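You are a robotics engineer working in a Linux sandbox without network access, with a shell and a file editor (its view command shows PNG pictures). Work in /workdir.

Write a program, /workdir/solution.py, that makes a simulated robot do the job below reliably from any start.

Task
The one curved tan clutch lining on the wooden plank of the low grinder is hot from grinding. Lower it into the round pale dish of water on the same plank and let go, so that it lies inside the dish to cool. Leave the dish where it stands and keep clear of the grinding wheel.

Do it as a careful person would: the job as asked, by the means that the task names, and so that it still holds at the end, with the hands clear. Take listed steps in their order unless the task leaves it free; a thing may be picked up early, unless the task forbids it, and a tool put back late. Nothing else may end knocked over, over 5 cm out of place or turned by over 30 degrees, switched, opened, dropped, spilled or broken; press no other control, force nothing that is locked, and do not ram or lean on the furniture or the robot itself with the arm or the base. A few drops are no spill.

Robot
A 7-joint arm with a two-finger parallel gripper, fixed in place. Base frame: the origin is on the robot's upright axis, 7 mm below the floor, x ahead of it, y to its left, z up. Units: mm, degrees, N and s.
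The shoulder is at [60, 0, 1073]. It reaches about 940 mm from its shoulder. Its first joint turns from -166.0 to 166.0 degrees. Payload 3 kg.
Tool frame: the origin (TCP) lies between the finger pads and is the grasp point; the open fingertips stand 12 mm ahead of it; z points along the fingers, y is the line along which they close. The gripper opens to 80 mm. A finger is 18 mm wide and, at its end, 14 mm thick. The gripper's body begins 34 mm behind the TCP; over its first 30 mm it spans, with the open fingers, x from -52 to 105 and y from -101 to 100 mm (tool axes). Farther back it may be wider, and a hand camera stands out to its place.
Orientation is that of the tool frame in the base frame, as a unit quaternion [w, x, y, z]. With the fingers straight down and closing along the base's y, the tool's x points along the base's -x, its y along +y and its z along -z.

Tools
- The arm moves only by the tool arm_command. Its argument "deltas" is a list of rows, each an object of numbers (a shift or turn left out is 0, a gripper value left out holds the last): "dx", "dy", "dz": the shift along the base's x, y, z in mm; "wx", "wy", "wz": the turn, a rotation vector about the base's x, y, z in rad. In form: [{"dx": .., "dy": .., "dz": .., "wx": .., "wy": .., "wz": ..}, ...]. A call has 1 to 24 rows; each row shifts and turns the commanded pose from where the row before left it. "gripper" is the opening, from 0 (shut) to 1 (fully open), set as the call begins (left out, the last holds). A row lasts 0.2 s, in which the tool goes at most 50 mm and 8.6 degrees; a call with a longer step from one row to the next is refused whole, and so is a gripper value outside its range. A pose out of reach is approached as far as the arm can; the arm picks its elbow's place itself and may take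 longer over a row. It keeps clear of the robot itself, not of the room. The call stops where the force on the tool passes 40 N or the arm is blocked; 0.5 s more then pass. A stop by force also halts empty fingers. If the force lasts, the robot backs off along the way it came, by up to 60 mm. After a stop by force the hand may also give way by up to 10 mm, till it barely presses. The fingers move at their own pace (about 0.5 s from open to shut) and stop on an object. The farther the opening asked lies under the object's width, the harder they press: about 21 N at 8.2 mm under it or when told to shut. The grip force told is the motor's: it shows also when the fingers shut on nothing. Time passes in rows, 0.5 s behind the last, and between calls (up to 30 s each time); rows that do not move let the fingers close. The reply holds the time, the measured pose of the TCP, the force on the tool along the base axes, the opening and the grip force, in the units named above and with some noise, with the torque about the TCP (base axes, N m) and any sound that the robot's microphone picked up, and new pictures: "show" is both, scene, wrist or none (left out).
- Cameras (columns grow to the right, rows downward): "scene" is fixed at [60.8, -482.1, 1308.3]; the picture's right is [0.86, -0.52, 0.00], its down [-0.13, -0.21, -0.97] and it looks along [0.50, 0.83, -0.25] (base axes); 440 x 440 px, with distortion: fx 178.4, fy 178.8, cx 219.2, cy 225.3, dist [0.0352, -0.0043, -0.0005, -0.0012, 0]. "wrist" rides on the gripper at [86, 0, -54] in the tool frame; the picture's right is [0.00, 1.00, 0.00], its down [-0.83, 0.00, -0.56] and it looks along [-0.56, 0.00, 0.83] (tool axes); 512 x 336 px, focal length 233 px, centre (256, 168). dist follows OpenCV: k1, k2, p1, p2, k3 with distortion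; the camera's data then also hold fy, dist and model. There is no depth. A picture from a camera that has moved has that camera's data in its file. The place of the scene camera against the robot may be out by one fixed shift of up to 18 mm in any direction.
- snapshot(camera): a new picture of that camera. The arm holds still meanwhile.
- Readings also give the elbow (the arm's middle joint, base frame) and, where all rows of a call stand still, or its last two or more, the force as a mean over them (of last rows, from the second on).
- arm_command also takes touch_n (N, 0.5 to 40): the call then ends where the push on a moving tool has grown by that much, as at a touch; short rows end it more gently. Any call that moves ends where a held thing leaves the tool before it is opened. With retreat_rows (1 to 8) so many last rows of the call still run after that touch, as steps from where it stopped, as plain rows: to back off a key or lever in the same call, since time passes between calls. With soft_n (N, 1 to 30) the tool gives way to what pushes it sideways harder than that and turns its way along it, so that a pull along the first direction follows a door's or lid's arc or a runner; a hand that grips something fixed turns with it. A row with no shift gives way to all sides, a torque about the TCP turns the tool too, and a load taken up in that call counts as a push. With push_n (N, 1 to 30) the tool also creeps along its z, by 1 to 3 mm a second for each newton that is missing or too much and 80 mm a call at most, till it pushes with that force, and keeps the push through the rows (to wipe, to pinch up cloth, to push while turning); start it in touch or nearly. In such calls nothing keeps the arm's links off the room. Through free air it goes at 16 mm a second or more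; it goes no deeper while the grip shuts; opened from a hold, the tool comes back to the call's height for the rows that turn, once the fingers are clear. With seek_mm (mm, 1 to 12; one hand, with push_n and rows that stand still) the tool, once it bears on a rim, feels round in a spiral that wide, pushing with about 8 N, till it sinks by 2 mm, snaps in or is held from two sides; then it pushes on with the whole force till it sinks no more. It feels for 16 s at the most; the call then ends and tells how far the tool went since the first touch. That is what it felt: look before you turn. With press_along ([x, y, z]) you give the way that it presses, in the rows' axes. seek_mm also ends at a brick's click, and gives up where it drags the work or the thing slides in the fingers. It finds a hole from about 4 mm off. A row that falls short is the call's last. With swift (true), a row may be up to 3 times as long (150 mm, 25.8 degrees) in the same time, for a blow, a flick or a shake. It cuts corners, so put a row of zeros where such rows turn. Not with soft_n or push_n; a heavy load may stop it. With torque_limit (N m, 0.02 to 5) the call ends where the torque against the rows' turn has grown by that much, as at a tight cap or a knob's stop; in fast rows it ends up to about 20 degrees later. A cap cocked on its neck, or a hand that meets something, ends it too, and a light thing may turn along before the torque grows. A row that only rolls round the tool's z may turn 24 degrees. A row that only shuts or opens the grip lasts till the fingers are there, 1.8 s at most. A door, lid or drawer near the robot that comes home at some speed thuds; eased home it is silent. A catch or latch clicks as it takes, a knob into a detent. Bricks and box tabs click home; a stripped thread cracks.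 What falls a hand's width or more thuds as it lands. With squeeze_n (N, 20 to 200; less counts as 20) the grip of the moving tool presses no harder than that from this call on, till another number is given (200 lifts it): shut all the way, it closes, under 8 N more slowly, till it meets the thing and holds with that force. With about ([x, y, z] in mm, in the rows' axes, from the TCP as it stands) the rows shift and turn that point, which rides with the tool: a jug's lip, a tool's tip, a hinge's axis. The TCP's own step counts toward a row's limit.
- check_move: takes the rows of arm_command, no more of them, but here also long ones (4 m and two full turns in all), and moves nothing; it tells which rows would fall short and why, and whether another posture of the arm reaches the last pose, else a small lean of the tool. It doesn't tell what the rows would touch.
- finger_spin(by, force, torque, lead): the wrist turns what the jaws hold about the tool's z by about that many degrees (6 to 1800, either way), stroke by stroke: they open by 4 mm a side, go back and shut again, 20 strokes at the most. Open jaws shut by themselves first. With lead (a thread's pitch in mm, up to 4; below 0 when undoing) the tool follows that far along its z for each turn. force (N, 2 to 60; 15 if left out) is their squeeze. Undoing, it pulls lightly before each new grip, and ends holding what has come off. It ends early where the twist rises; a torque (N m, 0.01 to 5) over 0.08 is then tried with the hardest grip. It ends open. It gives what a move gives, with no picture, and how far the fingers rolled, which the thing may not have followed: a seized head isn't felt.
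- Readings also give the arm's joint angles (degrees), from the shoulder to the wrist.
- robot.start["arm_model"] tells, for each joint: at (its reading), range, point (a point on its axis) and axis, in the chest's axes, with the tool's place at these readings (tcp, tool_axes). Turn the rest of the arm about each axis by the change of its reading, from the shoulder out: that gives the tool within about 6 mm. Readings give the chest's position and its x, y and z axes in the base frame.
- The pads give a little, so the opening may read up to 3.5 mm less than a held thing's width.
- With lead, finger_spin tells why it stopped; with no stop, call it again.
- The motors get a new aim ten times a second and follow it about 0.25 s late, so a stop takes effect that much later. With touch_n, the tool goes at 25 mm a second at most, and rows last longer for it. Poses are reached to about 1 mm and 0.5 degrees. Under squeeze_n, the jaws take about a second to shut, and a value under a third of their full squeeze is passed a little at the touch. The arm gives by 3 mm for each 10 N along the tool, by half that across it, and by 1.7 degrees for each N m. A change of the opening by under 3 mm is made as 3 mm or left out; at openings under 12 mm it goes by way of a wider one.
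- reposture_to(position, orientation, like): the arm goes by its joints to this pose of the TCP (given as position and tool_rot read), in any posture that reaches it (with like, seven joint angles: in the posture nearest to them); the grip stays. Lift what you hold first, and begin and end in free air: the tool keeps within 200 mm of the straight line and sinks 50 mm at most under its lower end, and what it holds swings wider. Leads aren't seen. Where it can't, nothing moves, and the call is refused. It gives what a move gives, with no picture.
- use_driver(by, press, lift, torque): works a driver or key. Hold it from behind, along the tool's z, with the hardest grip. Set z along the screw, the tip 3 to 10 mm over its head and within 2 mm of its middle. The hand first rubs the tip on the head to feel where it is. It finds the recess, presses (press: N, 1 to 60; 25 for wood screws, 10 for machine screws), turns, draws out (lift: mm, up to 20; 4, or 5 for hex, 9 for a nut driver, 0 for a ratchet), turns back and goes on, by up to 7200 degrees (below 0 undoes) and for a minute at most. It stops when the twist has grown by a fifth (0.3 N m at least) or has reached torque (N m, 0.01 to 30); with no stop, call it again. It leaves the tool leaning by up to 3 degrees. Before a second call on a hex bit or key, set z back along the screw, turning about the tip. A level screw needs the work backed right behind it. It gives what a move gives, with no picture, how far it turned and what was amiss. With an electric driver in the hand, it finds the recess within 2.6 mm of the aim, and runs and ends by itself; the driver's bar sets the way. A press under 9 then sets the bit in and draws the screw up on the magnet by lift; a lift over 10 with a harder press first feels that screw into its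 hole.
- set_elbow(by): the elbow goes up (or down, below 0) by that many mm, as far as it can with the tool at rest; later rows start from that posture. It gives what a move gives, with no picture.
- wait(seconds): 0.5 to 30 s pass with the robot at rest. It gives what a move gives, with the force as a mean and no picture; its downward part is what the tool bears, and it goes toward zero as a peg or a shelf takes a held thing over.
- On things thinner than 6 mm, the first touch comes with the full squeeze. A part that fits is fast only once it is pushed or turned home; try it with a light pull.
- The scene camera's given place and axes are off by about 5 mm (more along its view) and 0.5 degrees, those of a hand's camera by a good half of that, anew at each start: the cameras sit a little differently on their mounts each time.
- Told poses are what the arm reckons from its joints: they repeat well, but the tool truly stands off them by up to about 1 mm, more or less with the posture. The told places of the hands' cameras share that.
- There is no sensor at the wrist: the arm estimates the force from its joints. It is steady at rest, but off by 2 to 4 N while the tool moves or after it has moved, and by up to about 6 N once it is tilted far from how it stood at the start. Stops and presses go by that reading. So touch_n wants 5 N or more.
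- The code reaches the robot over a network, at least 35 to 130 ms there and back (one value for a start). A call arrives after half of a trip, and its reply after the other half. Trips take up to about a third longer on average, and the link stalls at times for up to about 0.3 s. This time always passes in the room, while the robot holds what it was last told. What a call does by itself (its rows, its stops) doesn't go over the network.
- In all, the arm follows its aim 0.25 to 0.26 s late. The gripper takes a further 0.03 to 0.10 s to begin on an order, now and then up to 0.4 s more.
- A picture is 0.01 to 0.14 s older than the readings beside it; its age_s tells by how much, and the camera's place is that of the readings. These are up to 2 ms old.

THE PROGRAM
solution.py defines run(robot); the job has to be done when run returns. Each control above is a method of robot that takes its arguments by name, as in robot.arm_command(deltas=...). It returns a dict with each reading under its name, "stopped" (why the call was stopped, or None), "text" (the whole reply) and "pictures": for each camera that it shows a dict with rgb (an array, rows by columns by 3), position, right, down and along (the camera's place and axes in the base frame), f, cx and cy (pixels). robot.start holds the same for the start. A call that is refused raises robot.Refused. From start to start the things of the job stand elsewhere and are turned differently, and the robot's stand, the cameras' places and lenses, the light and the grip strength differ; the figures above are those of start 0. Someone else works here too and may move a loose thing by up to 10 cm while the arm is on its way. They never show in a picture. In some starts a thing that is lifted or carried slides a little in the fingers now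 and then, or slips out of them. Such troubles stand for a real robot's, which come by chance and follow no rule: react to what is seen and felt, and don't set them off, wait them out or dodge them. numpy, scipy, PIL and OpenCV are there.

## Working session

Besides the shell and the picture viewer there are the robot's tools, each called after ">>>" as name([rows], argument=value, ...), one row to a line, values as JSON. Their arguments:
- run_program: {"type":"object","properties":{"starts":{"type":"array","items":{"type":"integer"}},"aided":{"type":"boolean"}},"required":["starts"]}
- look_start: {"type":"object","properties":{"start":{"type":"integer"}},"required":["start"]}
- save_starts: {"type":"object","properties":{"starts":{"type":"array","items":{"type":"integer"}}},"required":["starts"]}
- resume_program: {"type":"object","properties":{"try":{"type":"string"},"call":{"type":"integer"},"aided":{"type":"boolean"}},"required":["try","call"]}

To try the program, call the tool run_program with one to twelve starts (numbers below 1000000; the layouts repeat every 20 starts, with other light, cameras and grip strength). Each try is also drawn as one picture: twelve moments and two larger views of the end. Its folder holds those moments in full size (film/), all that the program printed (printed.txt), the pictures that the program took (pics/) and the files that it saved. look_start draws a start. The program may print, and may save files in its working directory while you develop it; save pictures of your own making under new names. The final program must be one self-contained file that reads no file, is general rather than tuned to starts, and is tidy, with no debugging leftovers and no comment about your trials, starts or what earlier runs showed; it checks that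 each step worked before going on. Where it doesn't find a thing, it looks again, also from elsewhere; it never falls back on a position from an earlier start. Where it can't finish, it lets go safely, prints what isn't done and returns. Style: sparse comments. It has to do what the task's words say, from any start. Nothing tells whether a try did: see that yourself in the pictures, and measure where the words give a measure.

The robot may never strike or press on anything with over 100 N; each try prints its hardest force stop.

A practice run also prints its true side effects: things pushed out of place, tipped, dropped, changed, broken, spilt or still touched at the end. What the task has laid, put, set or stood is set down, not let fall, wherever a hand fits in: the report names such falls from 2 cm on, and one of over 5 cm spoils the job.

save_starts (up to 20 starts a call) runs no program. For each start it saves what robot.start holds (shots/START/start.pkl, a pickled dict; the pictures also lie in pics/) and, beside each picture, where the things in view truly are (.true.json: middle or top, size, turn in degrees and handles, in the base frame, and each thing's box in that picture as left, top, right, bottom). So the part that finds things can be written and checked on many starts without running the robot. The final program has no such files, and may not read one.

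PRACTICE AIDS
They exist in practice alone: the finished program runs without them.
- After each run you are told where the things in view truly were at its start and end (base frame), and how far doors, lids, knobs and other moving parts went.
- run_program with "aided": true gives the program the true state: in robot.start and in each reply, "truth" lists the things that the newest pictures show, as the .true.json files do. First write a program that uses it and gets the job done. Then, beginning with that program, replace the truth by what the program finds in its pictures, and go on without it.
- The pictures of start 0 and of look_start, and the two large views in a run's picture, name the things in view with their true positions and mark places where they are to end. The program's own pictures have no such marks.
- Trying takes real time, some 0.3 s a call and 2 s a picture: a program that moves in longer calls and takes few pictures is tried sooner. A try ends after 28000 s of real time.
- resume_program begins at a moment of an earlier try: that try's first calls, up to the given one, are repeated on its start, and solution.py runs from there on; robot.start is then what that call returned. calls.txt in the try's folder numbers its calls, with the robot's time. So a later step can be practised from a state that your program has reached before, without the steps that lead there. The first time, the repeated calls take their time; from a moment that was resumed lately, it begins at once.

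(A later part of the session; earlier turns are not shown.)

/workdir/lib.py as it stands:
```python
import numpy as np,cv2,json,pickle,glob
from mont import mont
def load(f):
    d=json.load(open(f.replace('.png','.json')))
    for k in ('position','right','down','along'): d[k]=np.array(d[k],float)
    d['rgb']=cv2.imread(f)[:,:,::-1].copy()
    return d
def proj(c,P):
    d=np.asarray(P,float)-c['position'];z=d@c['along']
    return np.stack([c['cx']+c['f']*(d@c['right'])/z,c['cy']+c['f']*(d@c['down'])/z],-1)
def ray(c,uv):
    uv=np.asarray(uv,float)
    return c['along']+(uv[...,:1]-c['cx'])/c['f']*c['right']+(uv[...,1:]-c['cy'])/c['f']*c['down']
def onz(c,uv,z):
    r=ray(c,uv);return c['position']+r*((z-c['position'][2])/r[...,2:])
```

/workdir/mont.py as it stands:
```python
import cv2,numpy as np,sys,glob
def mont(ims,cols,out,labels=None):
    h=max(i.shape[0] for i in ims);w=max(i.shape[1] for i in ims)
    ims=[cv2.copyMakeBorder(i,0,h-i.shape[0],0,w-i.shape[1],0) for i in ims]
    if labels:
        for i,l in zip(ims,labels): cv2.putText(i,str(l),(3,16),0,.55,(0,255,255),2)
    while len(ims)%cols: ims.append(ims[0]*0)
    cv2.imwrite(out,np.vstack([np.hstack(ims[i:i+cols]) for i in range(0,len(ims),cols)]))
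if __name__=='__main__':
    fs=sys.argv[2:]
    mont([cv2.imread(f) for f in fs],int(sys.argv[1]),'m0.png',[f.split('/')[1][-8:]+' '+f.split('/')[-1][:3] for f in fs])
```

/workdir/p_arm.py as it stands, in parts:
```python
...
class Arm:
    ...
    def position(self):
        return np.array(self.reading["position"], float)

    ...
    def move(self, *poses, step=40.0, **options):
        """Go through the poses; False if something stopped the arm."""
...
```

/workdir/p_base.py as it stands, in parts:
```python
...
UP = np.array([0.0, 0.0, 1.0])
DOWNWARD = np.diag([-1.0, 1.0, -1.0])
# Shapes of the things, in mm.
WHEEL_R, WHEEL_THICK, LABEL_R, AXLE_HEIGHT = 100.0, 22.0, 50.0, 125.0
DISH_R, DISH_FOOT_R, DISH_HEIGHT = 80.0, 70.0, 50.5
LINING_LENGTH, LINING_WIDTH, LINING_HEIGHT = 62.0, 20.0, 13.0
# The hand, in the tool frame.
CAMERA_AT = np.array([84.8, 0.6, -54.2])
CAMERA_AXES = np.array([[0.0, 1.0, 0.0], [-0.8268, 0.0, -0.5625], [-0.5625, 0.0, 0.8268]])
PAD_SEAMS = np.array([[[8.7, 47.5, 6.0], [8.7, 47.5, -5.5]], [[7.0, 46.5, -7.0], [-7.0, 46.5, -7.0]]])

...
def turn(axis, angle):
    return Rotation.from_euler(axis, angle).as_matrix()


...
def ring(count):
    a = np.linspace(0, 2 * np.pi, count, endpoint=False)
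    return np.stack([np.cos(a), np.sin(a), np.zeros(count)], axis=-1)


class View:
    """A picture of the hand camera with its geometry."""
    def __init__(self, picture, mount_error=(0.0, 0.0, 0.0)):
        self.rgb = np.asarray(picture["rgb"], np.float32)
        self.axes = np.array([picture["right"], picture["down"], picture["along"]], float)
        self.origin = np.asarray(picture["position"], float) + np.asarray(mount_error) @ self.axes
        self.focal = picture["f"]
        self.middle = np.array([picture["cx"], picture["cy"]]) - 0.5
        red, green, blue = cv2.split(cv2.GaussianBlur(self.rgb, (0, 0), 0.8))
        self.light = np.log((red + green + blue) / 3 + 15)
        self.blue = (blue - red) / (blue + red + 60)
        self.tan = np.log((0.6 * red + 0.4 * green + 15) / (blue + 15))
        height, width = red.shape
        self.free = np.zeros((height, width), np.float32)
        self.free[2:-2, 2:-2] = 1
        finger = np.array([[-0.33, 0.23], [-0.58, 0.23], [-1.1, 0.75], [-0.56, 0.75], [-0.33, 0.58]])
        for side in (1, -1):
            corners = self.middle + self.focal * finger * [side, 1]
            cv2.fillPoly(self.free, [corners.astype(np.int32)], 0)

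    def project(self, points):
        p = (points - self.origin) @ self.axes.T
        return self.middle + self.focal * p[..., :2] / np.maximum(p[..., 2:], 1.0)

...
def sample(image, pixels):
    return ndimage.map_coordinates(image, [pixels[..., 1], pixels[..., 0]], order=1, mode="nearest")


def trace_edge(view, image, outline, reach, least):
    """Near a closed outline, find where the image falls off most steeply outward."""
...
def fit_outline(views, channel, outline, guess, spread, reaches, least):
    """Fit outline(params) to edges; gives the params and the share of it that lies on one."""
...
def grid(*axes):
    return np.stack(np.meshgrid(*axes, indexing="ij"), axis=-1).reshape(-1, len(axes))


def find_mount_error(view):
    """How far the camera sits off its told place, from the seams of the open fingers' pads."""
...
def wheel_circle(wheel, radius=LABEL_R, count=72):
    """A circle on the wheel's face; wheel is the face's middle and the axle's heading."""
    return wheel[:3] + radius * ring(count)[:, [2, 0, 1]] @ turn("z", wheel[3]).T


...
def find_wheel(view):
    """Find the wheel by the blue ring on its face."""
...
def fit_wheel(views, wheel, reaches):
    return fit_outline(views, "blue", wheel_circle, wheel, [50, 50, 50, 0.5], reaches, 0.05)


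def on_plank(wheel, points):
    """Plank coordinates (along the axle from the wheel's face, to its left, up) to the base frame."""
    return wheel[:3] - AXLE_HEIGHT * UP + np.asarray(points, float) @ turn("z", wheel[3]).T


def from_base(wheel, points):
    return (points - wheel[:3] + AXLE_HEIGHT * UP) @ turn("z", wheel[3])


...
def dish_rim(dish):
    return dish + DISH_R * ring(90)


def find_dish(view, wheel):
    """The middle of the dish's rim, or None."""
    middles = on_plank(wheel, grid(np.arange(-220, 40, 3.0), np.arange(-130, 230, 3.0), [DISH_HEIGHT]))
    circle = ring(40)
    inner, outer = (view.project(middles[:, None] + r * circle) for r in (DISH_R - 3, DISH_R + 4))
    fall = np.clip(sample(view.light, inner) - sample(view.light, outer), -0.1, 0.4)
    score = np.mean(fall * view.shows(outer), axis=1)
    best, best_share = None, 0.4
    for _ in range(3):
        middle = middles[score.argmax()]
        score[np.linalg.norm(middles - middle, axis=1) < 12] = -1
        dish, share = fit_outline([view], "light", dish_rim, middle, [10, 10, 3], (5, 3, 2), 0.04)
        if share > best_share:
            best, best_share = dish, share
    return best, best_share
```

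```bash
cd /workdir; cat > t8.py <<'EOF'
from lib import *
import p_base
from p_base import *
p_base.DISH_R=82.
np.set_printoptions(precision=2,suppress=True,linewidth=200)
data=[]
for f in sorted(glob.glob('runs/005*/log.pkl')):
    log=pickle.load(open(f,'rb'))
    err=find_mount_error(View(log[0]['pic']))
    T=log[-1]['truth'];D=T['water dish'];L=T['clutch lining'];W=T['low grinder wheel']
    zt=np.mean([D['foot_top_z'][0],L['foot_top_z'][0],L['centre'][2]-6.5,D['centre'][2]-25.3])
    for e in log:
        v=View(e['pic'],err)
        d=np.r_[D['centre'][:2],zt];w=np.r_[W['pivot'][:2],zt,np.arctan2(W['centre'][1]-W['pivot'][1],W['centre'][0]-W['pivot'][0])]
        d1,_=fit_outline([v],'light',dish_rim,d+UP*50,[10,10,10],(5,3),.04)
        w1,_=fit_wheel([v],w+np.r_[turn('z',w[3])@[-10,0,125],0],(6,3))
        data.append((v,v.origin.copy(),d,w,trace_edge(v,v.light,dish_rim(d1),2,.1),trace_edge(v,v.blue,wheel_circle(w1),2,.08)))
def res(p):
    o=[]
    for v,org,d,w,td,tw in data:
        v.origin=org+p[:3]@v.axes
        for P,(f,n,g) in ((d+UP*p[3]+p[4]*ring(90),td),(wheel_circle(w+np.r_[turn('z',w[3])@[p[5],0,p[6]],0],p[7]),tw)):
            o.append((np.sum((v.project(P)-f)*n,1)+(p[8] if len(P)==90 else p[9]))[g])
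    return np.concatenate(o)
s=least_squares(res,[0,0,0,50,82,-10,125,50,0,0],loss='cauchy');print(s.x,np.median(abs(s.fun)))
EOF
python3 t8.py
cat > t9.py <<'EOF'
from lib import *
ims=[]
for f,(x,y) in (('runs/002_start5/pics/008_wrist.png',(257,195)),('runs/002_start5/pics/009_wrist.png',(115,97))):
    ims.append(cv2.resize(cv2.imread(f)[y-35:y+35,x-55:x+55],None,fx=6,fy=6,interpolation=cv2.INTER_CUBIC))
mont(ims,2,'m0.png')
EOF
python3 t9.py
```

```text
[  0.29  -1.98  -1.19  50.07  81.1  -11.78 124.72  50.97   1.16  -0.25] 0.5916392350167716
```

View /workdir/m0.png

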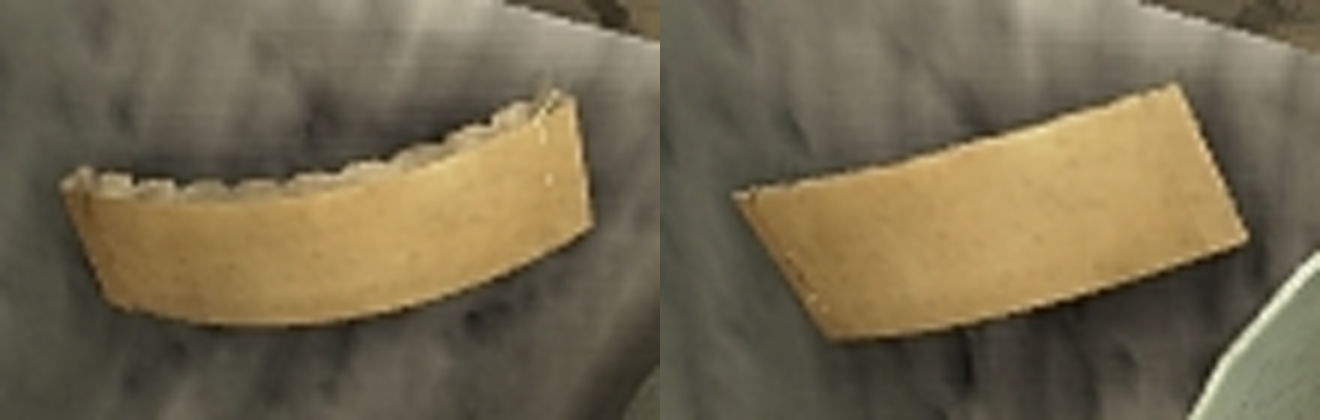

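```bash
cd /workdir; python3 - <<'EOF'
s=open('p_base.py').read()
s=s.replace("[[[8.7, 47.5, 6.0], [8.7, 47.5, -5.5]], [[7.0, 46.5, -7.0], [-7.0, 46.5, -7.0]]]","[[[10.3, 47.5, 5.7], [10.3, 47.5, -5.8]], [[8.6, 46.5, -7.3], [-5.4, 46.5, -7.3]]]")
s=s.replace("CAMERA_AT = np.array([84.8, 0.6, -54.2])","CAMERA_AT = np.array([84.8, 0.4, -54.2])")
s=s.replace("100.0, 22.0, 50.0, 125.0","100.0, 22.0, 50.6, 125.5").replace("80.0, 70.0, 50.5","81.0, 70.0, 50.5")
s=s.replace('''        self.light = np.log((red + green + blue) / 3 + 15)
''','''        self.grey = (red + green + blue) / 3
        self.light = np.log(self.grey + 15)
''')
s=s.replace('''fit_outline([view], "light", dish_rim, middle, [10, 10, 3], (5, 3, 2), 0.04)''','''fit_outline([view], "grey", dish_rim, middle, [10, 10, 0.1], (5, 3, 2), 5.0)''')
s+='''

# ---------------------------------------------------------------- the lining

Lining = namedtuple("Lining", "middle heading score")


def lining_points(poses, along, across):
    """Points of the lining's top for each pose (x, y, foot height, heading)."""
    poses = poses[..., None, :]
    cos, sin = np.cos(poses[..., 3]), np.sin(poses[..., 3])
    rise = LINING_HEIGHT - 0.5 - 10.0 * (2 * along / LINING_LENGTH) ** 2 + 0 * cos
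    return poses[..., :3] + np.stack([along * cos - across * sin, along * sin + across * cos, rise], axis=-1)


def lining_border(margin):
    along, across = np.linspace(-27, 27, 12), np.linspace(-7, 7, 6)
    end, side = LINING_LENGTH / 2 + margin, LINING_WIDTH / 2 + margin
    return np.vstack([grid(along, [-side, side]), grid([-end, end], across)]).T


def find_lining(view, wheel, dish):
    clear = view.free.copy()
    for solid in (np.vstack([dish_rim(dish), dish - DISH_HEIGHT * UP + DISH_FOOT_R * ring(40)]),
                  wheel_circle(wheel, WHEEL_R)):
        solid = solid[(solid - view.origin) @ view.axes[2] > 10]
        if len(solid) > 2:
            cv2.fillConvexPoly(clear, cv2.convexHull(view.project(solid).round().astype(np.int32)), 0)

    us, vs = np.arange(-220, 100, 2.0), np.arange(-130, 230, 2.0)
    places = grid(us, vs, [9.0]).reshape(len(us), len(vs), 3)
    pixels = view.project(on_plank(wheel, places))
    seen = sample(clear, pixels) > 0.99
    inside = np.all((places[..., :2] > [-185, -95]) & (places[..., :2] < [70, 195]), axis=-1)
    if np.sum(seen & inside) < 100:
        return None
    neutral = np.percentile(sample(view.tan, pixels)[seen & inside], 30)
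    dim = np.percentile(sample(view.light, pixels)[seen & inside], 30)
    tanned = np.clip((view.tan - neutral - 0.08) / 0.2, 0, 1) * np.clip((view.light - dim + 0.2) / 0.4, 0, 1)

    def likeness(poses, margin):
        inner, outer = (view.project(lining_points(poses, *lining_border(m))) for m in (-margin, margin))
        step = sample(view.tan, inner) - sample(view.tan, outer)
        step += 0.5 * np.maximum(sample(view.light, inner) - sample(view.light, outer), 0)
        value = sample(tanned, inner) * np.tanh(step / 0.35)
        return np.where(sample(clear, inner) * sample(clear, outer) > 0.99, value, 0.15).mean(axis=-1)

    flat = (sample(tanned, pixels) * np.clip(sample(view.light, pixels) - dim + 0.3, 0, 1) * seen).astype(np.float32)
    offsets = grid(*[np.arange(-40, 41, 2.0)] * 2).reshape(41, 41, 2)
    headings = np.arange(18) * np.pi / 18
    responses = []
    for heading in headings:
        beyond = (np.abs(offsets @ turn("z", heading)[:2, :2]) - [LINING_LENGTH / 2, LINING_WIDTH / 2]).max(axis=-1)
        core, band = beyond < 0, (beyond > 1) & (beyond < 8)
        responses.append(cv2.filter2D(flat, -1, core / core.sum() - band / band.sum()) * inside)
    responses = np.array(responses)

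    best = None
    for _ in range(4):
        k, i, j = np.unravel_index(responses.argmax(), responses.shape)
        responses[:, np.linalg.norm(places - places[i, j], axis=-1) < 16] = -1
        pose = np.r_[on_plank(wheel, places[i, j] * [1, 1, 0]), wheel[3] + headings[k]]
        for reach, margin in ((9.0, 4.0), (3.0, 2.5), (1.2, 1.5)):
            span = np.linspace(-reach, reach, 7)
            trials = pose + grid(span, span, [0.0], span / 30)
            pose = trials[likeness(trials, margin).argmax()]
        found = Lining(pose[:3], pose[3], float(likeness(pose, 3.0)))
        CANDS.append(found)
        if best is None or found.score > best.score:
            best = found
    return best
CANDS=[]
'''
open('p_base.py','w').write(s)
EOF
cat > t7.py <<'EOF'
from lib import *
from p_base import *
import time,sys
np.set_printoptions(precision=1,suppress=True,linewidth=200)
R=[];LL=[]
for f in sorted(glob.glob(sys.argv[1]+'/log.pkl')):
    log=pickle.load(open(f,'rb'))
    er=find_mount_error(View(log[0]['pic']));log=log[-4:]
    vs=[View(e['pic'],er) for e in log]
    w=find_wheel(vs[0]);w,sh=fit_wheel(vs[:3],w,(8,4,2))
    T=log[-1]['truth'];D=T['water dish'];L=T['clutch lining'];W=T['low grinder wheel']
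    zt=np.mean([D['foot_top_z'][0],L['foot_top_z'][0],L['centre'][2]-6.5,D['centre'][2]-25.3])
    ds=[find_dish(v,w) for v in vs]
    de=[(d-e['truth']['water dish']['centre'])[:2] if d is not None else np.full(2,np.nan) for (d,_),e in zip(ds,log)]
    R.append(np.r_[from_base(w,np.r_[W['pivot'][:2],zt]),np.degrees(w[3]-np.arctan2(W['axis'][1],W['axis'][0])),np.ravel(de[1:])])
    o=''
    for v,e in zip(vs[1:],log[1:]):
        L=e['truth']['clutch lining']
        CANDS.clear();t=time.time();l=find_lining(v,w,ds[2][0]);t=time.time()-t
        x=np.r_[(l.middle-L['centre'])[:2],(np.degrees(l.heading)-L['yaw']+90)%180-90];LL.append(x)
        fa=max([c.score for c in CANDS if np.linalg.norm((c.middle-L['centre'])[:2])>35]+[0])
        o+=f' | {x} {l.score:.2f} {fa:.2f}'
    print(f[9:17],from_base(w,L['centre'])[:2].round(),round((L['yaw']-np.degrees(w[3])+90)%180-90),from_base(w,D['centre'])[:2].round(),o)
print(t,np.nanmean(R,0),np.nanstd(R,0),np.median(LL,0))
EOF
python3 t7.py 'runs/005*'; cat p_base.py p_arm.py p_collect.py > solution.py
```

```text
start13/ [-106.  -51.] -44 [-95.  99.]  | [  3.5 -26.6 -37.9] 0.35 0.32 | [ 1.5  1.5 -2.2] 0.60 0.00 | [ 0.2 -0.3 -0.6] 0.79 0.00
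start14/ [-30.  10.] 58 [-121.   69.]  | [ 45.2 126.6 -61.6] 0.40 0.40 | [ 0.3  0.2 -0.9] 0.69 0.21 | [1.2 0.1 1.4] 0.55 0.17
start16/ [-70. -50.] -3 [-105.  104.]  | [ 0.1 -2.6  0.3] 0.68 0.27 | [ 0.9 -1.4  0.3] 0.71 0.00 | [ 1.7 -0.6 -0.4] 0.82 0.00
start17/ [-99. -36.] -84 [-95.  92.]  | [ 30.9 -60.4  76.4] 0.38 0.38 | [ 0.4  2.1 -0.9] 0.46 0.38 | [2.3 2.  0.7] 0.92 0.00
start19/ [-92. -35.] -42 [-85.  95.]  | [ 2.   0.3 -1.5] 0.60 0.38 | [ 1.8  1.3 -1.2] 0.84 0.00 | [ 1.4  0.9 -0. ] 0.93 0.00
start22/ [-97. -28.] 80 [-71. 144.]  | [ 1.1 -2.7 -0.2] 0.83 0.00 | [ 1.7 -1.1  0.6] 0.85 0.00 | [0.9 0.  0.2] 0.91 0.00
start25/ [-142.   -9.] -63 [-114.  109.]  | [ 1.2 -0.7  0.8] 0.31 0.30 | [ 1.5  2.  -1.8] 0.80 0.00 | [1.1 1.4 0.1] 0.90 0.00
start27/ [-129.    3.] -17 [-99. 115.]  | [ 23.4  10.8 -79.3] 0.25 0.22 | [ 1.1  0.6 -0.4] 0.84 0.00 | [ 0.9  1.1 -0.4] 0.83 0.00
start29/ [-101.  -32.] -73 [-89. 108.]  | [-31.1 -39.4  80.9] 0.30 0.30 | [0.3 1.1 0.6] 0.90 0.00 | [1.  0.9 0.6] 0.94 0.00
start32/ [-97. -29.] -13 [-85.  96.]  | [1.1 0.  0.6] 0.53 0.41 | [ 0.1  0.  -0.5] 0.85 0.00 | [ 0.5 -0.1 -0.5] 0.89 0.00
start7/l [-128.    5.] -17 [-99. 117.]  | [-11.  -83.9  29.8] 0.32 0.32 | [ 0.1 -0.5 -0.6] 0.69 0.00 | [ 0.6 -0.4 -0.6] 0.79 0.00
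start8/l [-84. -41.] 77 [-92. 100.]  | [-1.2 -5.4 -3.6] 0.35 0.33 | [ 1.2  0.9 -0.5] 0.73 0.00 | [ 1.2  0.9 -0.5] 0.89 0.00
0.09100770950317383 [11.8  0.  -0.2  0.2 -1.7 -0.3 -2.1 -2.7 -0.8 -1.4] [0.6 1.1 0.7 0.2 0.7 1.2 1.3 0.9 0.5 0.6] [ 1.1  0.1 -0.4]
```

```bash
cd /workdir; sed -i "s/fit_outline(\[v\],'light',dish_rim,d+UP\*50,\[10,10,10\],(5,3),.04)/fit_outline([v],'grey',dish_rim,d+UP*50,[10,10,10],(5,3),5)/; s/trace_edge(v,v.light,dish_rim(d1),2,.1)/trace_edge(v,v.grey,dish_rim(d1),2,5)/; s/+(p\[8\] if len(P)==90 else p\[9\])//" t8.py; python3 t8.py
cat > p_plan.py <<'EOF'


# ---------------------------------------------------------------- clearance

def shell(boxes, spacing):
    """Points on the outside of a union of boxes, each given by its x, y and z ranges."""
    boxes = np.array(boxes, float)
    points = np.vstack([grid(*[np.linspace(a, b, int((b - a) / spacing) + 2) for a, b in box]) for box in boxes])
    for box in boxes:
        points = points[~np.all((points > box[:, 0] + 0.01) & (points < box[:, 1] - 0.01), axis=1)]
    return points


HAND = np.vstack([
    shell([[(-21, 21), (-102, 102), (-60, -34)],
           [(-52, -21), (-20, 20), (-90, -44)],
           [(71, 113), (-17, 17), (-86, -45)]], 6.0),
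    shell([[(-22, 22), (-104, 104), (-160, -60)],
           [(-28, 28), (-65, 65), (-160, -60)],
           [(28, 75), (-6, 6), (-105, -68)]], 11.0),
    *[46 * ring(28) + z * UP for z in range(-110, -271, -16)]])


def fingers(opening):
    half = opening / 2
    one = shell([[(-9, 9), (half, half + 14), (-8, 12)], [(-11, 11), (half + 4, half + 27), (-34, -16)]], 6.0)
    return np.vstack([one, one * [1, -1, 1]])


def cylinder_gap(radial, axial, radius, low, high):
    side, end = radial - radius, np.maximum(low - axial, axial - high)
    return np.hypot(np.maximum(side, 0), np.maximum(end, 0)) + np.minimum(np.maximum(side, end), 0)


def gaps(points, wheel, dish):
    """The least distances of a set of points to the grinder and to the dish."""
    u, v, h = np.moveaxis(from_base(wheel, points), -1, 0)
    radial = np.hypot(v, h - AXLE_HEIGHT)
    grinder = np.min([cylinder_gap(radial, u, *part).min(axis=-1) for part in GRINDER_PARTS], axis=0)
    x, y, z = np.moveaxis(points - dish, -1, 0)
    radius = DISH_R + 1 + np.clip(z, -DISH_HEIGHT, 0) * 0.15
    return grinder, cylinder_gap(np.hypot(x, y), z, radius, -1000, 0).min(axis=-1)
GRINDER_PARTS = ((19, -30, 0), (40, -9, 90), (WHEEL_R, 0, WHEEL_THICK), (135, 85, 400))
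EOF
cat > t10.py <<'EOF'
exec(open('p_base.py').read()+open('p_plan.py').read())
import time
from lib import load,json
np.set_printoptions(precision=1,suppress=True,linewidth=200)
print(len(HAND))
LAY={0:(-48,-38,-28,-90,84),1:(-107,-47,12,-88,99),2:(-97,-28,80,-71,144),5:(-142,-9,-63,-114,109),6:(-120,-21,0,-84,96),7:(-128,4,-17,-99,116),8:(-84,-41,77,-92,100),9:(-101,-32,-73,-89,108),10:(-47,-64,-20,-90,86),11:(-133,-28,-82,-94,91),12:(-96,-30,-14,-84,95),13:(-106,-51,-44,-95,99),14:(-30,10,58,-121,69),15:(-61,-56,-2,-92,75),16:(-70,-50,-3,-105,104),17:(-99,-36,-84,-95,92),18:(-139,-47,-41,-106,80),19:(-92,-35,-42,-85,95)}
if __name__=='__main__':
  for s in range(40,60):
    w=find_wheel(View(load(f'shots/{s}/pics/000_wrist.png')))
    if w is None: continue
    T={t['name']:t for t in json.load(open(f'shots/{s}/pics/000_wrist.true.json'))['things']};L=T['clutch lining'];D=T['water dish']
    print(s,from_base(w,L['centre'])[:2],round((L['yaw']-np.degrees(w[3])+90)%180-90),from_base(w,D['centre'])[:2])
  w=np.array([0,0,AXLE_HEIGHT,0.])
  for k,(u,v,a,du,dv) in LAY.items():
    d=np.array([du,dv,DISH_HEIGHT]);a=np.radians(a)
    C=grid([0,180.],np.arange(-45,46,7.5),np.arange(-50,51,10.),np.arange(-9,10,3.),[-16,-8,0,8,16],[2,4.5])
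    yaw=(np.degrees(a)+C[:,0]+C[:,1]+180)%360-180
    C=C[abs(yaw)<125];yaw=yaw[abs(yaw)<125]
    prior=abs(C[:,1])/8+abs(C[:,2])/12+abs(C[:,3])/5+abs(C[:,4])/8+C[:,5]/3+abs(yaw)/90
    o=prior.argsort();best=(1e9,);t=time.time()
    for i in o:
        if prior[i]>best[0]:break
        _,m,p,r,s,tip=C[i]
        R=Rotation.from_euler('ZXY',[yaw[i],r,p],degrees=True).as_matrix()@DOWNWARD
        m=np.radians(abs(m));g=(20+18*np.sin(m))/np.cos(m)+12
        F=fingers(g)@R.T;z=tip-F[:,2].min()
        P=np.array([u+s*np.cos(a),v+s*np.sin(a),10]);P=P+R[:,2]*(z-10)/R[2,2]
        depth=13-10*(s/31)**2-(z+12*R[2,2]+10*abs(R[2,1])-4*abs(R[2,0]))
        if depth<5:continue
        H=HAND@R.T+P
        gw,gd=gaps(np.vstack([H,F+P]),w,d);gd=min(gd,H[:,2].min())
        c=prior[i]+(max(0,25-gw)/7)**2+(max(0,7-gd)/2)**2
        if c<best[0]:best=(c,C[i],yaw[i],gw,gd,depth)
    print(k,*[np.round(b,1) for b in best],round(time.time()-t,1))
EOF
python3 t10.py
```

```text
[ -0.05  -1.87   0.51  48.77  82.45 -11.62 123.31  50.71   0.     0.  ] 0.6232421058329968
2838
40 [-46.9 -39.3] -26 [-93.1  81. ]
43 [-73.7 -59.1] -4 [-107.3   62.7]
44 [-134.  -32.] -82 [-88.6 107.4]
46 [-117.6  -23.1] 0 [-81.3  94.2]
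48 [-86.8 -41.8] 78 [-96.2  98.6]
49 [-106.6  -29.4] -74 [-93.5 111. ]
50 [-57.5 -58.9] -20 [-99.6  90.9]
51 [-136.6  -28.9] -82 [-98.   90.5]
52 [-100.   -31.8] -14 [-87.3  93.5]
53 [-105.3  -56.6] -43 [-94.9  93.7]
56 [-95.9 -82.4] -6 [-123.1   74.6]
58 [-145.9  -43.1] -42 [-111.7   83.6]
59 [-95.4 -36.5] -42 [-90.1  93.1]
0 27.3 [  0.  15. -10.   6.   0.   2.] -13.0 -4.3 2.5 5.7 3.3
1 2.0 [0. 0. 0. 6. 0. 2.] 12.0 30.8 7.4 6.8 0.0
2 7.0 [  0.  -37.5 -10.    0.    0.    2. ] 42.5 21.0 39.8 10.1 1.4
5 4.5 [0. 0. 0. 6. 0. 2.] -63.0 18.4 5.0 6.8 0.2
6 4.6 [  0.   0. -10.   6.  -8.   2.] 0.0 61.3 5.1 5.3 0.2
7 10.5 [  0.  45. -20.   3.  -8.   2.] 28.0 73.3 5.4 5.8 2.0
8 6.7 [  0. -30. -20.   0.   0.   2.] 47.0 23.2 11.1 9.3 1.2
9 9.1 [ 0. 45.  0.  6.  0.  2.] -28.0 17.0 6.9 5.4 2.6
10 12.7 [  0.  15. -10.   6.  -8.   2.] -5.0 7.6 5.1 5.0 2.7
11 4.8 [ 0.  -7.5 20.   0.   0.   2. ] -89.5 20.1 31.3 9.3 0.2
12 5.0 [0. 0. 0. 6. 0. 2.] -14.0 22.4 3.6 6.8 0.3
13 5.0 [ 0.  22.5  0.   6.   0.   2. ] -21.5 23.1 8.3 6.3 0.3
14 38.8 [180.  45.  40.   0. -16.   2.] -77.0 -10.9 6.7 5.1 4.1
15 7.0 [  0.   0. -10.   6.  -8.   2.] -2.0 24.4 3.4 5.3 0.9
16 3.1 [  0.   0. -10.   6.   0.   2.] -3.0 24.6 5.8 6.0 0.0
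17 8.6 [180. -45. -20.   0.   0.   2.] 51.0 23.3 15.1 9.3 2.3
18 2.8 [0. 0. 0. 6. 0. 2.] -41.0 30.5 5.6 6.8 0.0
19 8.0 [ 0. 30.  0.  6.  8.  2.] -12.0 17.4 6.5 5.4 1.4
```

```bash
cd /workdir; sed -i 's/81.0, 70.0, 50.5/82.4, 70.0, 50.5/; s/50.6, 125.5/50.6, 125.3/' p_base.py
cat > p_exp.py <<'EOF'

CAMERA_PITCH = np.radians(34.2)
def viewpoint(eye, target):
    sight = target - eye
    pitch = np.arctan2(np.hypot(*sight[:2]), -sight[2]) - CAMERA_PITCH
    rotation = turn("z", np.arctan2(sight[1], sight[0])) @ turn("y", -pitch) @ DOWNWARD
    return eye - rotation @ CAMERA_AT, rotation
np.set_printoptions(precision=1,suppress=True,linewidth=200)
def setup(robot):
    arm=Arm(robot);err=find_mount_error(View(robot.start['pictures']['wrist']))
    look=lambda:View(robot.snapshot(camera='wrist')['pictures']['wrist'],err)
    arm.move((np.r_[arm.position[:2],max(arm.position[2],880)],arm.rotation),viewpoint(np.r_[380,0,930],np.r_[760,0,650]))
    v0=look();wheel=find_wheel(v0)
    B=lambda *p:on_plank(wheel,p)
    arm.move(viewpoint(B(-250,100,300),B(-60,40,50)));v1=look()
    arm.move(viewpoint(B(-220,-120,290),B(-60,10,50)));v2=look()
    wheel,_=fit_wheel([v0,v1,v2],wheel,(8,4,2))
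    dish,_=find_dish(v2,wheel);lin=find_lining(v2,wheel,dish)
    return arm,look,wheel,dish,lin
EOF
cat p_base.py p_plan.py p_arm.py p_exp.py > solution.py; cat >> solution.py <<'EOF'
def run(robot):
    arm,look,wheel,dish,lin=setup(robot)
    def st(t): print(t,from_base(wheel,arm.position),arm.reading['contact_force'],arm.reading['grip_width'],arm.reading['grasp_force'],(arm.reading['stopped'] or '')[:60])
    a=(lin.heading-wheel[3])%np.pi
    l=from_base(wheel,lin.middle)
    R=turn('z',wheel[3]+np.radians(52))@DOWNWARD
    print(l,'twist',np.degrees(a)-52,gaps(HAND@R.T+lin.middle+UP*12,wheel,dish))
    arm.move((lin.middle+UP*80,R),gripper=.75);look()
    arm.move((lin.middle+UP*17,R),touch_n=8)
    arm.move((lin.middle+UP*9,R),step=.4,touch_n=5);st('plank')
    arm.reading=robot.wait(seconds=.5);st('rest')
    arm.move((lin.middle+UP*14.5,R));st('up')
    arm.reading=robot.arm_command(deltas=[{},{}],gripper=0,squeeze_n=40);st('shut');look()
    arm.move((lin.middle+UP*85,R),step=20);st('lift');look()
    R=turn('z',wheel[3])@DOWNWARD
    arm.move((dish+UP*35+on_plank(wheel,[-15,0,0])-on_plank(wheel,[0,0,0]),R),step=20);look()
    P=arm.position*[1,1,0]+dish*UP
    arm.move((P-UP*28,R),touch_n=8);st('in')
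    arm.move((P-UP*37,R),step=.4,touch_n=5);st('rim')
    arm.reading=robot.wait(seconds=.5);st('rest')
    arm.move((P-UP*30,R))
    arm.reading=robot.arm_command(deltas=[{},{}],gripper=.5)
    arm.move((P+UP*60,R),step=20);look()
    if l[1]<-39: print(robot.check_move(deltas=[{'dz':10}]),robot.check_move(deltas=[{'dz':10},{'wz':-3}]))
EOF
```

```text
(no output)
```

>>> run_program(starts=[2,4,11,17,24,31], aided=true)

```text
start 2: the program ran to its end; ended at 71 s after 32 calls; force stops 0; side effects: none; picture: runs/007_start2/film.png
truly, at the start (base frame, mm): clutch lining middle [663.0, 268.0, 555.0], turned -111.0 degrees; water dish middle [722.0, 432.0, 574.0], turned 85.0 degrees
truly, at the end (base frame, mm): clutch lining middle [686.0, 407.0, 559.0], turned 167.0 degrees; water dish middle [715.0, 426.0, 574.0], turned 87.0 degrees; low grinder wheel middle [950.0, 240.0, 674.0], turned to -0.0 degrees (shut 0.0, open 360.0)
truly, parts that move: low grinder wheel turns from 0 (shut) to 360 (open) degrees: -0 at the start, -0 to -0 on the way, -0 at the end; low grinder switch turns from -12 (shut) to 12 (open) degrees: -12 at the start, -12 to -12 on the way, -12 at the end
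[-93.9 -29.5   0. ] twist 28.763943726841106 (np.float64(-1.6032273876431062), np.float64(36.0893649493551))
plank [-93.1 -29.4  12. ] [-1.2, 0.9, 0.1] 60.1 0.1 stopped in row 18: the force on the tool changed by as much 
rest [-92.9 -29.4  12. ] [-0.5, 0.9, -0.3] 60.1 0.0 
up [-95.3 -29.6  14.5] [-0.8, -0.6, -1.7] 60.1 0.0 
shut [-95.1 -29.8  14.4] [0.0, -0.9, -2.1] 19.1 20.1 
lift [-93.3 -29.7  84.5] [1.0, -0.3, -1.0] 19.1 20.0 
in [-87.2 128.   82.5] [1.7, -0.1, 0.7] 19.1 20.0 
rim [-101.2  114.1   25.8] [1.4, 0.9, 2.1] 19.1 19.6 
rest [-101.3  114.    25.7] [0.5, 0.2, 1.6] 19.1 20.2

start 4: the program ran to its end; ended at 36 s after 25 calls; force stops 0; side effects: none; picture: runs/007_start4/film.png
truly, at the start (base frame, mm): clutch lining middle [630.0, 189.0, 553.0], turned -95.0 degrees; water dish middle [705.0, 314.0, 572.0], turned -59.0 degrees
truly, at the end (base frame, mm): clutch lining middle [698.0, 318.0, 557.0], turned 166.0 degrees; water dish middle [705.0, 314.0, 572.0], turned -59.0 degrees; low grinder wheel middle [949.0, 150.0, 672.0], turned to -0.0 degrees (shut 0.0, open 360.0)
truly, parts that move: low grinder wheel turns from 0 (shut) to 360 (open) degrees: -0 at the start, -0 to -0 on the way, -0 at the end; low grinder switch turns from -12 (shut) to 12 (open) degrees: -12 at the start, -12 to -12 on the way, -12 at the end
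[-127.6  -33.3    0. ] twist 45.32619695605615 (np.float64(32.057011338127424), np.float64(8.745626919935784))
plank [-128.5  -33.5   13.1] [1.2, 1.2, 1.2] 60.0 0.2 stopped in row 15: the force on the tool changed by as much 
rest [-128.5  -33.5   13.1] [1.2, 1.2, 1.2] 60.0 0.1 
up [-127.8  -32.6   13.8] [0.9, 1.4, 0.9] 60.0 0.0 
shut [-127.6  -32.9   13.8] [1.3, 0.6, 2.2] 18.6 40.7 
lift [-127.3  -33.5   85.8] [0.2, -0.2, 0.1] 18.6 40.0 
in [-97.7 106.4  22.9] [0.3, 1.1, 1.7] 18.6 40.0 
rim [-97.3 106.1  18.2] [-0.6, 0.2, 1.9] 18.6 40.6 stopped in row 18: the force on the tool changed by as much 
rest [-97.3 106.1  18.2] [-0.5, 0.3, 1.5] 18.6 40.1

start 11: the program ran to its end; ended at 36 s after 25 calls; force stops 0; side effects: none; picture: runs/007_start11/film.png
truly, at the start (base frame, mm): clutch lining middle [583.0, 250.0, 555.0], turned -95.0 degrees; water dish middle [647.0, 358.0, 574.0], turned 94.0 degrees
truly, at the end (base frame, mm): clutch lining middle [628.0, 362.0, 559.0], turned 166.0 degrees; water dish middle [647.0, 358.0, 574.0], turned 94.0 degrees; low grinder wheel middle [910.0, 208.0, 673.0], turned to -0.0 degrees (shut 0.0, open 360.0)
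truly, parts that move: low grinder wheel turns from 0 (shut) to 360 (open) degrees: -0 at the start, -0 to -0 on the way, -0 at the end; low grinder switch turns from -12 (shut) to 12 (open) degrees: -12 at the start, -12 to -12 on the way, -12 at the end
[-136.3  -28.4    0. ] twist 44.94422509263562 (np.float64(40.84774048374238), np.float64(5.506743733411895))
plank [-136.   -28.1   12.8] [-0.9, -1.1, -2.0] 60.1 0.1 stopped in row 14: the force on the tool changed by as much 
rest [-135.9  -28.    12.8] [-0.8, -1.1, -1.9] 60.1 0.1 
up [-136.8  -28.6   13.8] [-0.9, -2.1, -1.1] 60.1 0.1 
shut [-137.   -28.6   14. ] [-0.1, -2.1, -1.0] 18.7 32.2 
lift [-136.2  -28.4   85.5] [0.9, -1.6, -0.6] 18.7 32.4 
in [-113.1   89.2   21.7] [-0.1, -1.0, 1.6] 18.7 32.6 
rim [-112.6   89.9   18.1] [0.4, -1.8, 1.9] 18.7 31.8 stopped in row 16: the force on the tool changed by as much 
rest [-112.6   89.9   18.1] [0.4, -1.8, 1.7] 18.7 32.1

start 17: the program ran to its end; ended at 34 s after 25 calls; force stops 0; side effects: none; picture: runs/007_start17/film.png
truly, at the start (base frame, mm): clutch lining middle [627.0, 155.0, 566.0], turned 81.0 degrees; water dish middle [663.0, 278.0, 585.0], turned 167.0 degrees
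truly, at the end (base frame, mm): clutch lining middle [645.0, 287.0, 570.0], turned -14.0 degrees; water dish middle [663.0, 278.0, 585.0], turned 167.0 degrees; low grinder wheel middle [917.0, 115.0, 685.0], turned to -0.0 degrees (shut 0.0, open 360.0)
truly, parts that move: low grinder wheel turns from 0 (shut) to 360 (open) degrees: -0 at the start, -0 to -0 on the way, -0 at the end; low grinder switch turns from -12 (shut) to 12 (open) degrees: -12 at the start, -12 to -12 on the way, -12 at the end
[-98.5 -34.1   0. ] twist 42.33915359975748 (np.float64(3.0124026485958653), np.float64(-0.4831827845282106))
plank [-98.8 -34.1  11.6] [-1.2, -0.8, 0.6] 60.1 0.1 stopped in row 18: the force on the tool changed by as much 
rest [-98.4 -34.   11.7] [-0.2, -0.8, 0.0] 60.1 0.2 
up [-99.  -33.9  14.2] [1.8, -0.9, 0.6] 60.1 0.1 
shut [-99.  -33.9  14.3] [1.8, -0.9, 0.7] 18.9 32.5 
lift [-98.4 -34.9  85. ] [-0.3, -0.9, 1.1] 18.9 33.1 
in [-109.9   94.8   22.6] [0.5, -1.2, -1.0] 18.9 33.9 
rim [-109.6   95.1   17.8] [0.4, -0.8, -0.2] 18.7 32.8 stopped in row 20: the force on the tool changed by as much 
rest [-109.9   95.3   17.9] [-1.8, -1.2, -0.5] 18.7 32.7

start 24: the program ran to its end; ended at 35 s after 25 calls; force stops 0; side effects: none; picture: runs/007_start24/film.png
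truly, at the start (base frame, mm): clutch lining middle [630.0, 189.0, 555.0], turned -95.0 degrees; water dish middle [705.0, 315.0, 574.0], turned -59.0 degrees; fan rotor middle [746.0, -351.0, 533.0], turned to 0.0 degrees (shut 0.0, open 360.0)
truly, at the end (base frame, mm): clutch lining middle [685.0, 319.0, 559.0], turned 168.0 degrees; water dish middle [705.0, 315.0, 574.0], turned -59.0 degrees; low grinder wheel middle [949.0, 150.0, 673.0], turned to -0.0 degrees (shut 0.0, open 360.0)
truly, parts that move: fan rotor turns from 0 (shut) to 360 (open) degrees: 0 at the start, 0 to 0 on the way, 0 at the end; low grinder wheel turns from 0 (shut) to 360 (open) degrees: -0 at the start, -0 to -0 on the way, -0 at the end; low grinder switch turns from -12 (shut) to 12 (open) degrees: -12 at the start, -12 to -12 on the way, -12 at the end
[-128.4  -32.4    0. ] twist 45.32619695605615 (np.float64(32.86161191439275), np.float64(7.695626986300379))
plank [-128.4  -31.9   12.6] [-0.9, -1.5, -0.2] 60.1 0.1 stopped in row 17: the force on the tool changed by as much 
rest [-128.4  -31.9   12.6] [-0.5, -1.9, -0.4] 60.1 0.5 
up [-128.2  -32.3   13.9] [0.1, -1.0, -0.5] 60.1 0.1 
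shut [-128.1  -32.5   13.9] [0.2, -0.7, -0.7] 18.9 28.1 
lift [-128.4  -32.5   85.9] [0.9, 0.3, 1.5] 18.9 28.0 
in [-98.2 104.5  22.6] [-0.7, 0.6, 0.4] 18.9 28.1 
rim [-98.5 104.8  19.6] [-0.2, -0.2, 0.8] 18.9 28.2 stopped in row 13: the force on the tool changed by as much 
rest [-98.5 104.8  19.6] [-0.2, -0.1, 0.4] 18.9 28.5

start 31: the program ran to its end; ended at 39 s after 25 calls; force stops 0; side effects: none; picture: runs/007_start31/film.png
truly, at the start (base frame, mm): clutch lining middle [583.0, 250.0, 557.0], turned -95.0 degrees; water dish middle [647.0, 358.0, 576.0], turned 94.0 degrees; fan rotor middle [710.0, -295.0, 536.0], turned to 0.0 degrees (shut 0.0, open 360.0)
truly, at the end (base frame, mm): clutch lining middle [627.0, 362.0, 561.0], turned 164.0 degrees; water dish middle [647.0, 358.0, 576.0], turned 94.0 degrees; low grinder wheel middle [910.0, 208.0, 676.0], turned to -0.0 degrees (shut 0.0, open 360.0)
truly, parts that move: fan rotor turns from 0 (shut) to 360 (open) degrees: 0 at the start, 0 to 0 on the way, 0 at the end; low grinder wheel turns from 0 (shut) to 360 (open) degrees: -0 at the start, -0 to -0 on the way, -0 at the end; low grinder switch turns from -12 (shut) to 12 (open) degrees: -12 at the start, -12 to -12 on the way, -12 at the end
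[-135.9  -28.4    0. ] twist 44.180281365794514 (np.float64(40.44282405529314), np.float64(5.528688080411598))
plank [-136.   -27.9   12.1] [-0.8, -0.2, 1.0] 60.0 0.0 stopped in row 20: the force on the tool changed by as much 
rest [-135.7  -27.8   12.2] [0.4, -0.2, -0.1] 59.9 0.0 
up [-136.7  -28.9   14.3] [0.5, 0.2, -0.9] 60.0 0.0 
shut [-136.4  -28.7   14.6] [0.3, 0.2, -1.1] 19.0 32.0 
lift [-135.9  -28.1   84.9] [0.3, 0.3, -1.3] 19.0 31.7 
in [-112.5   89.8   23.6] [-0.3, -0.6, -0.3] 19.0 31.6 
rim [-112.2   90.3   18.3] [-0.3, 0.4, 1.0] 19.0 31.5 stopped in row 18: the force on the tool changed by as much 
rest [-112.2   90.3   18.3] [-0.2, 0.4, 0.6] 19.0 31.5
```

```bash
cd /workdir; python3 mont.py 3 $(ls runs/007_start17/pics/*wrist.png | tail -5)  $(ls runs/007_start2/pics/*wrist.png | tail -1); cut -c1-200 runs/007_start2/calls.txt | tail -16 | cut -c1-120
```

```text
17 25.4 s arm_command
18 25.4 s snapshot
19 26.2 s arm_command
20 31.6 s arm_command
21 37.1 s arm_command
22 42.7 s arm_command
23 48.2 s arm_command
24 53.8 s arm_command
25 59.2 s arm_command
26 64.6 s arm_command
27 66.5 s arm_command
28 67.6 s wait
29 68.4 s arm_command
30 69.6 s arm_command
31 71.2 s arm_command
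32 71.3 s snapshot
```

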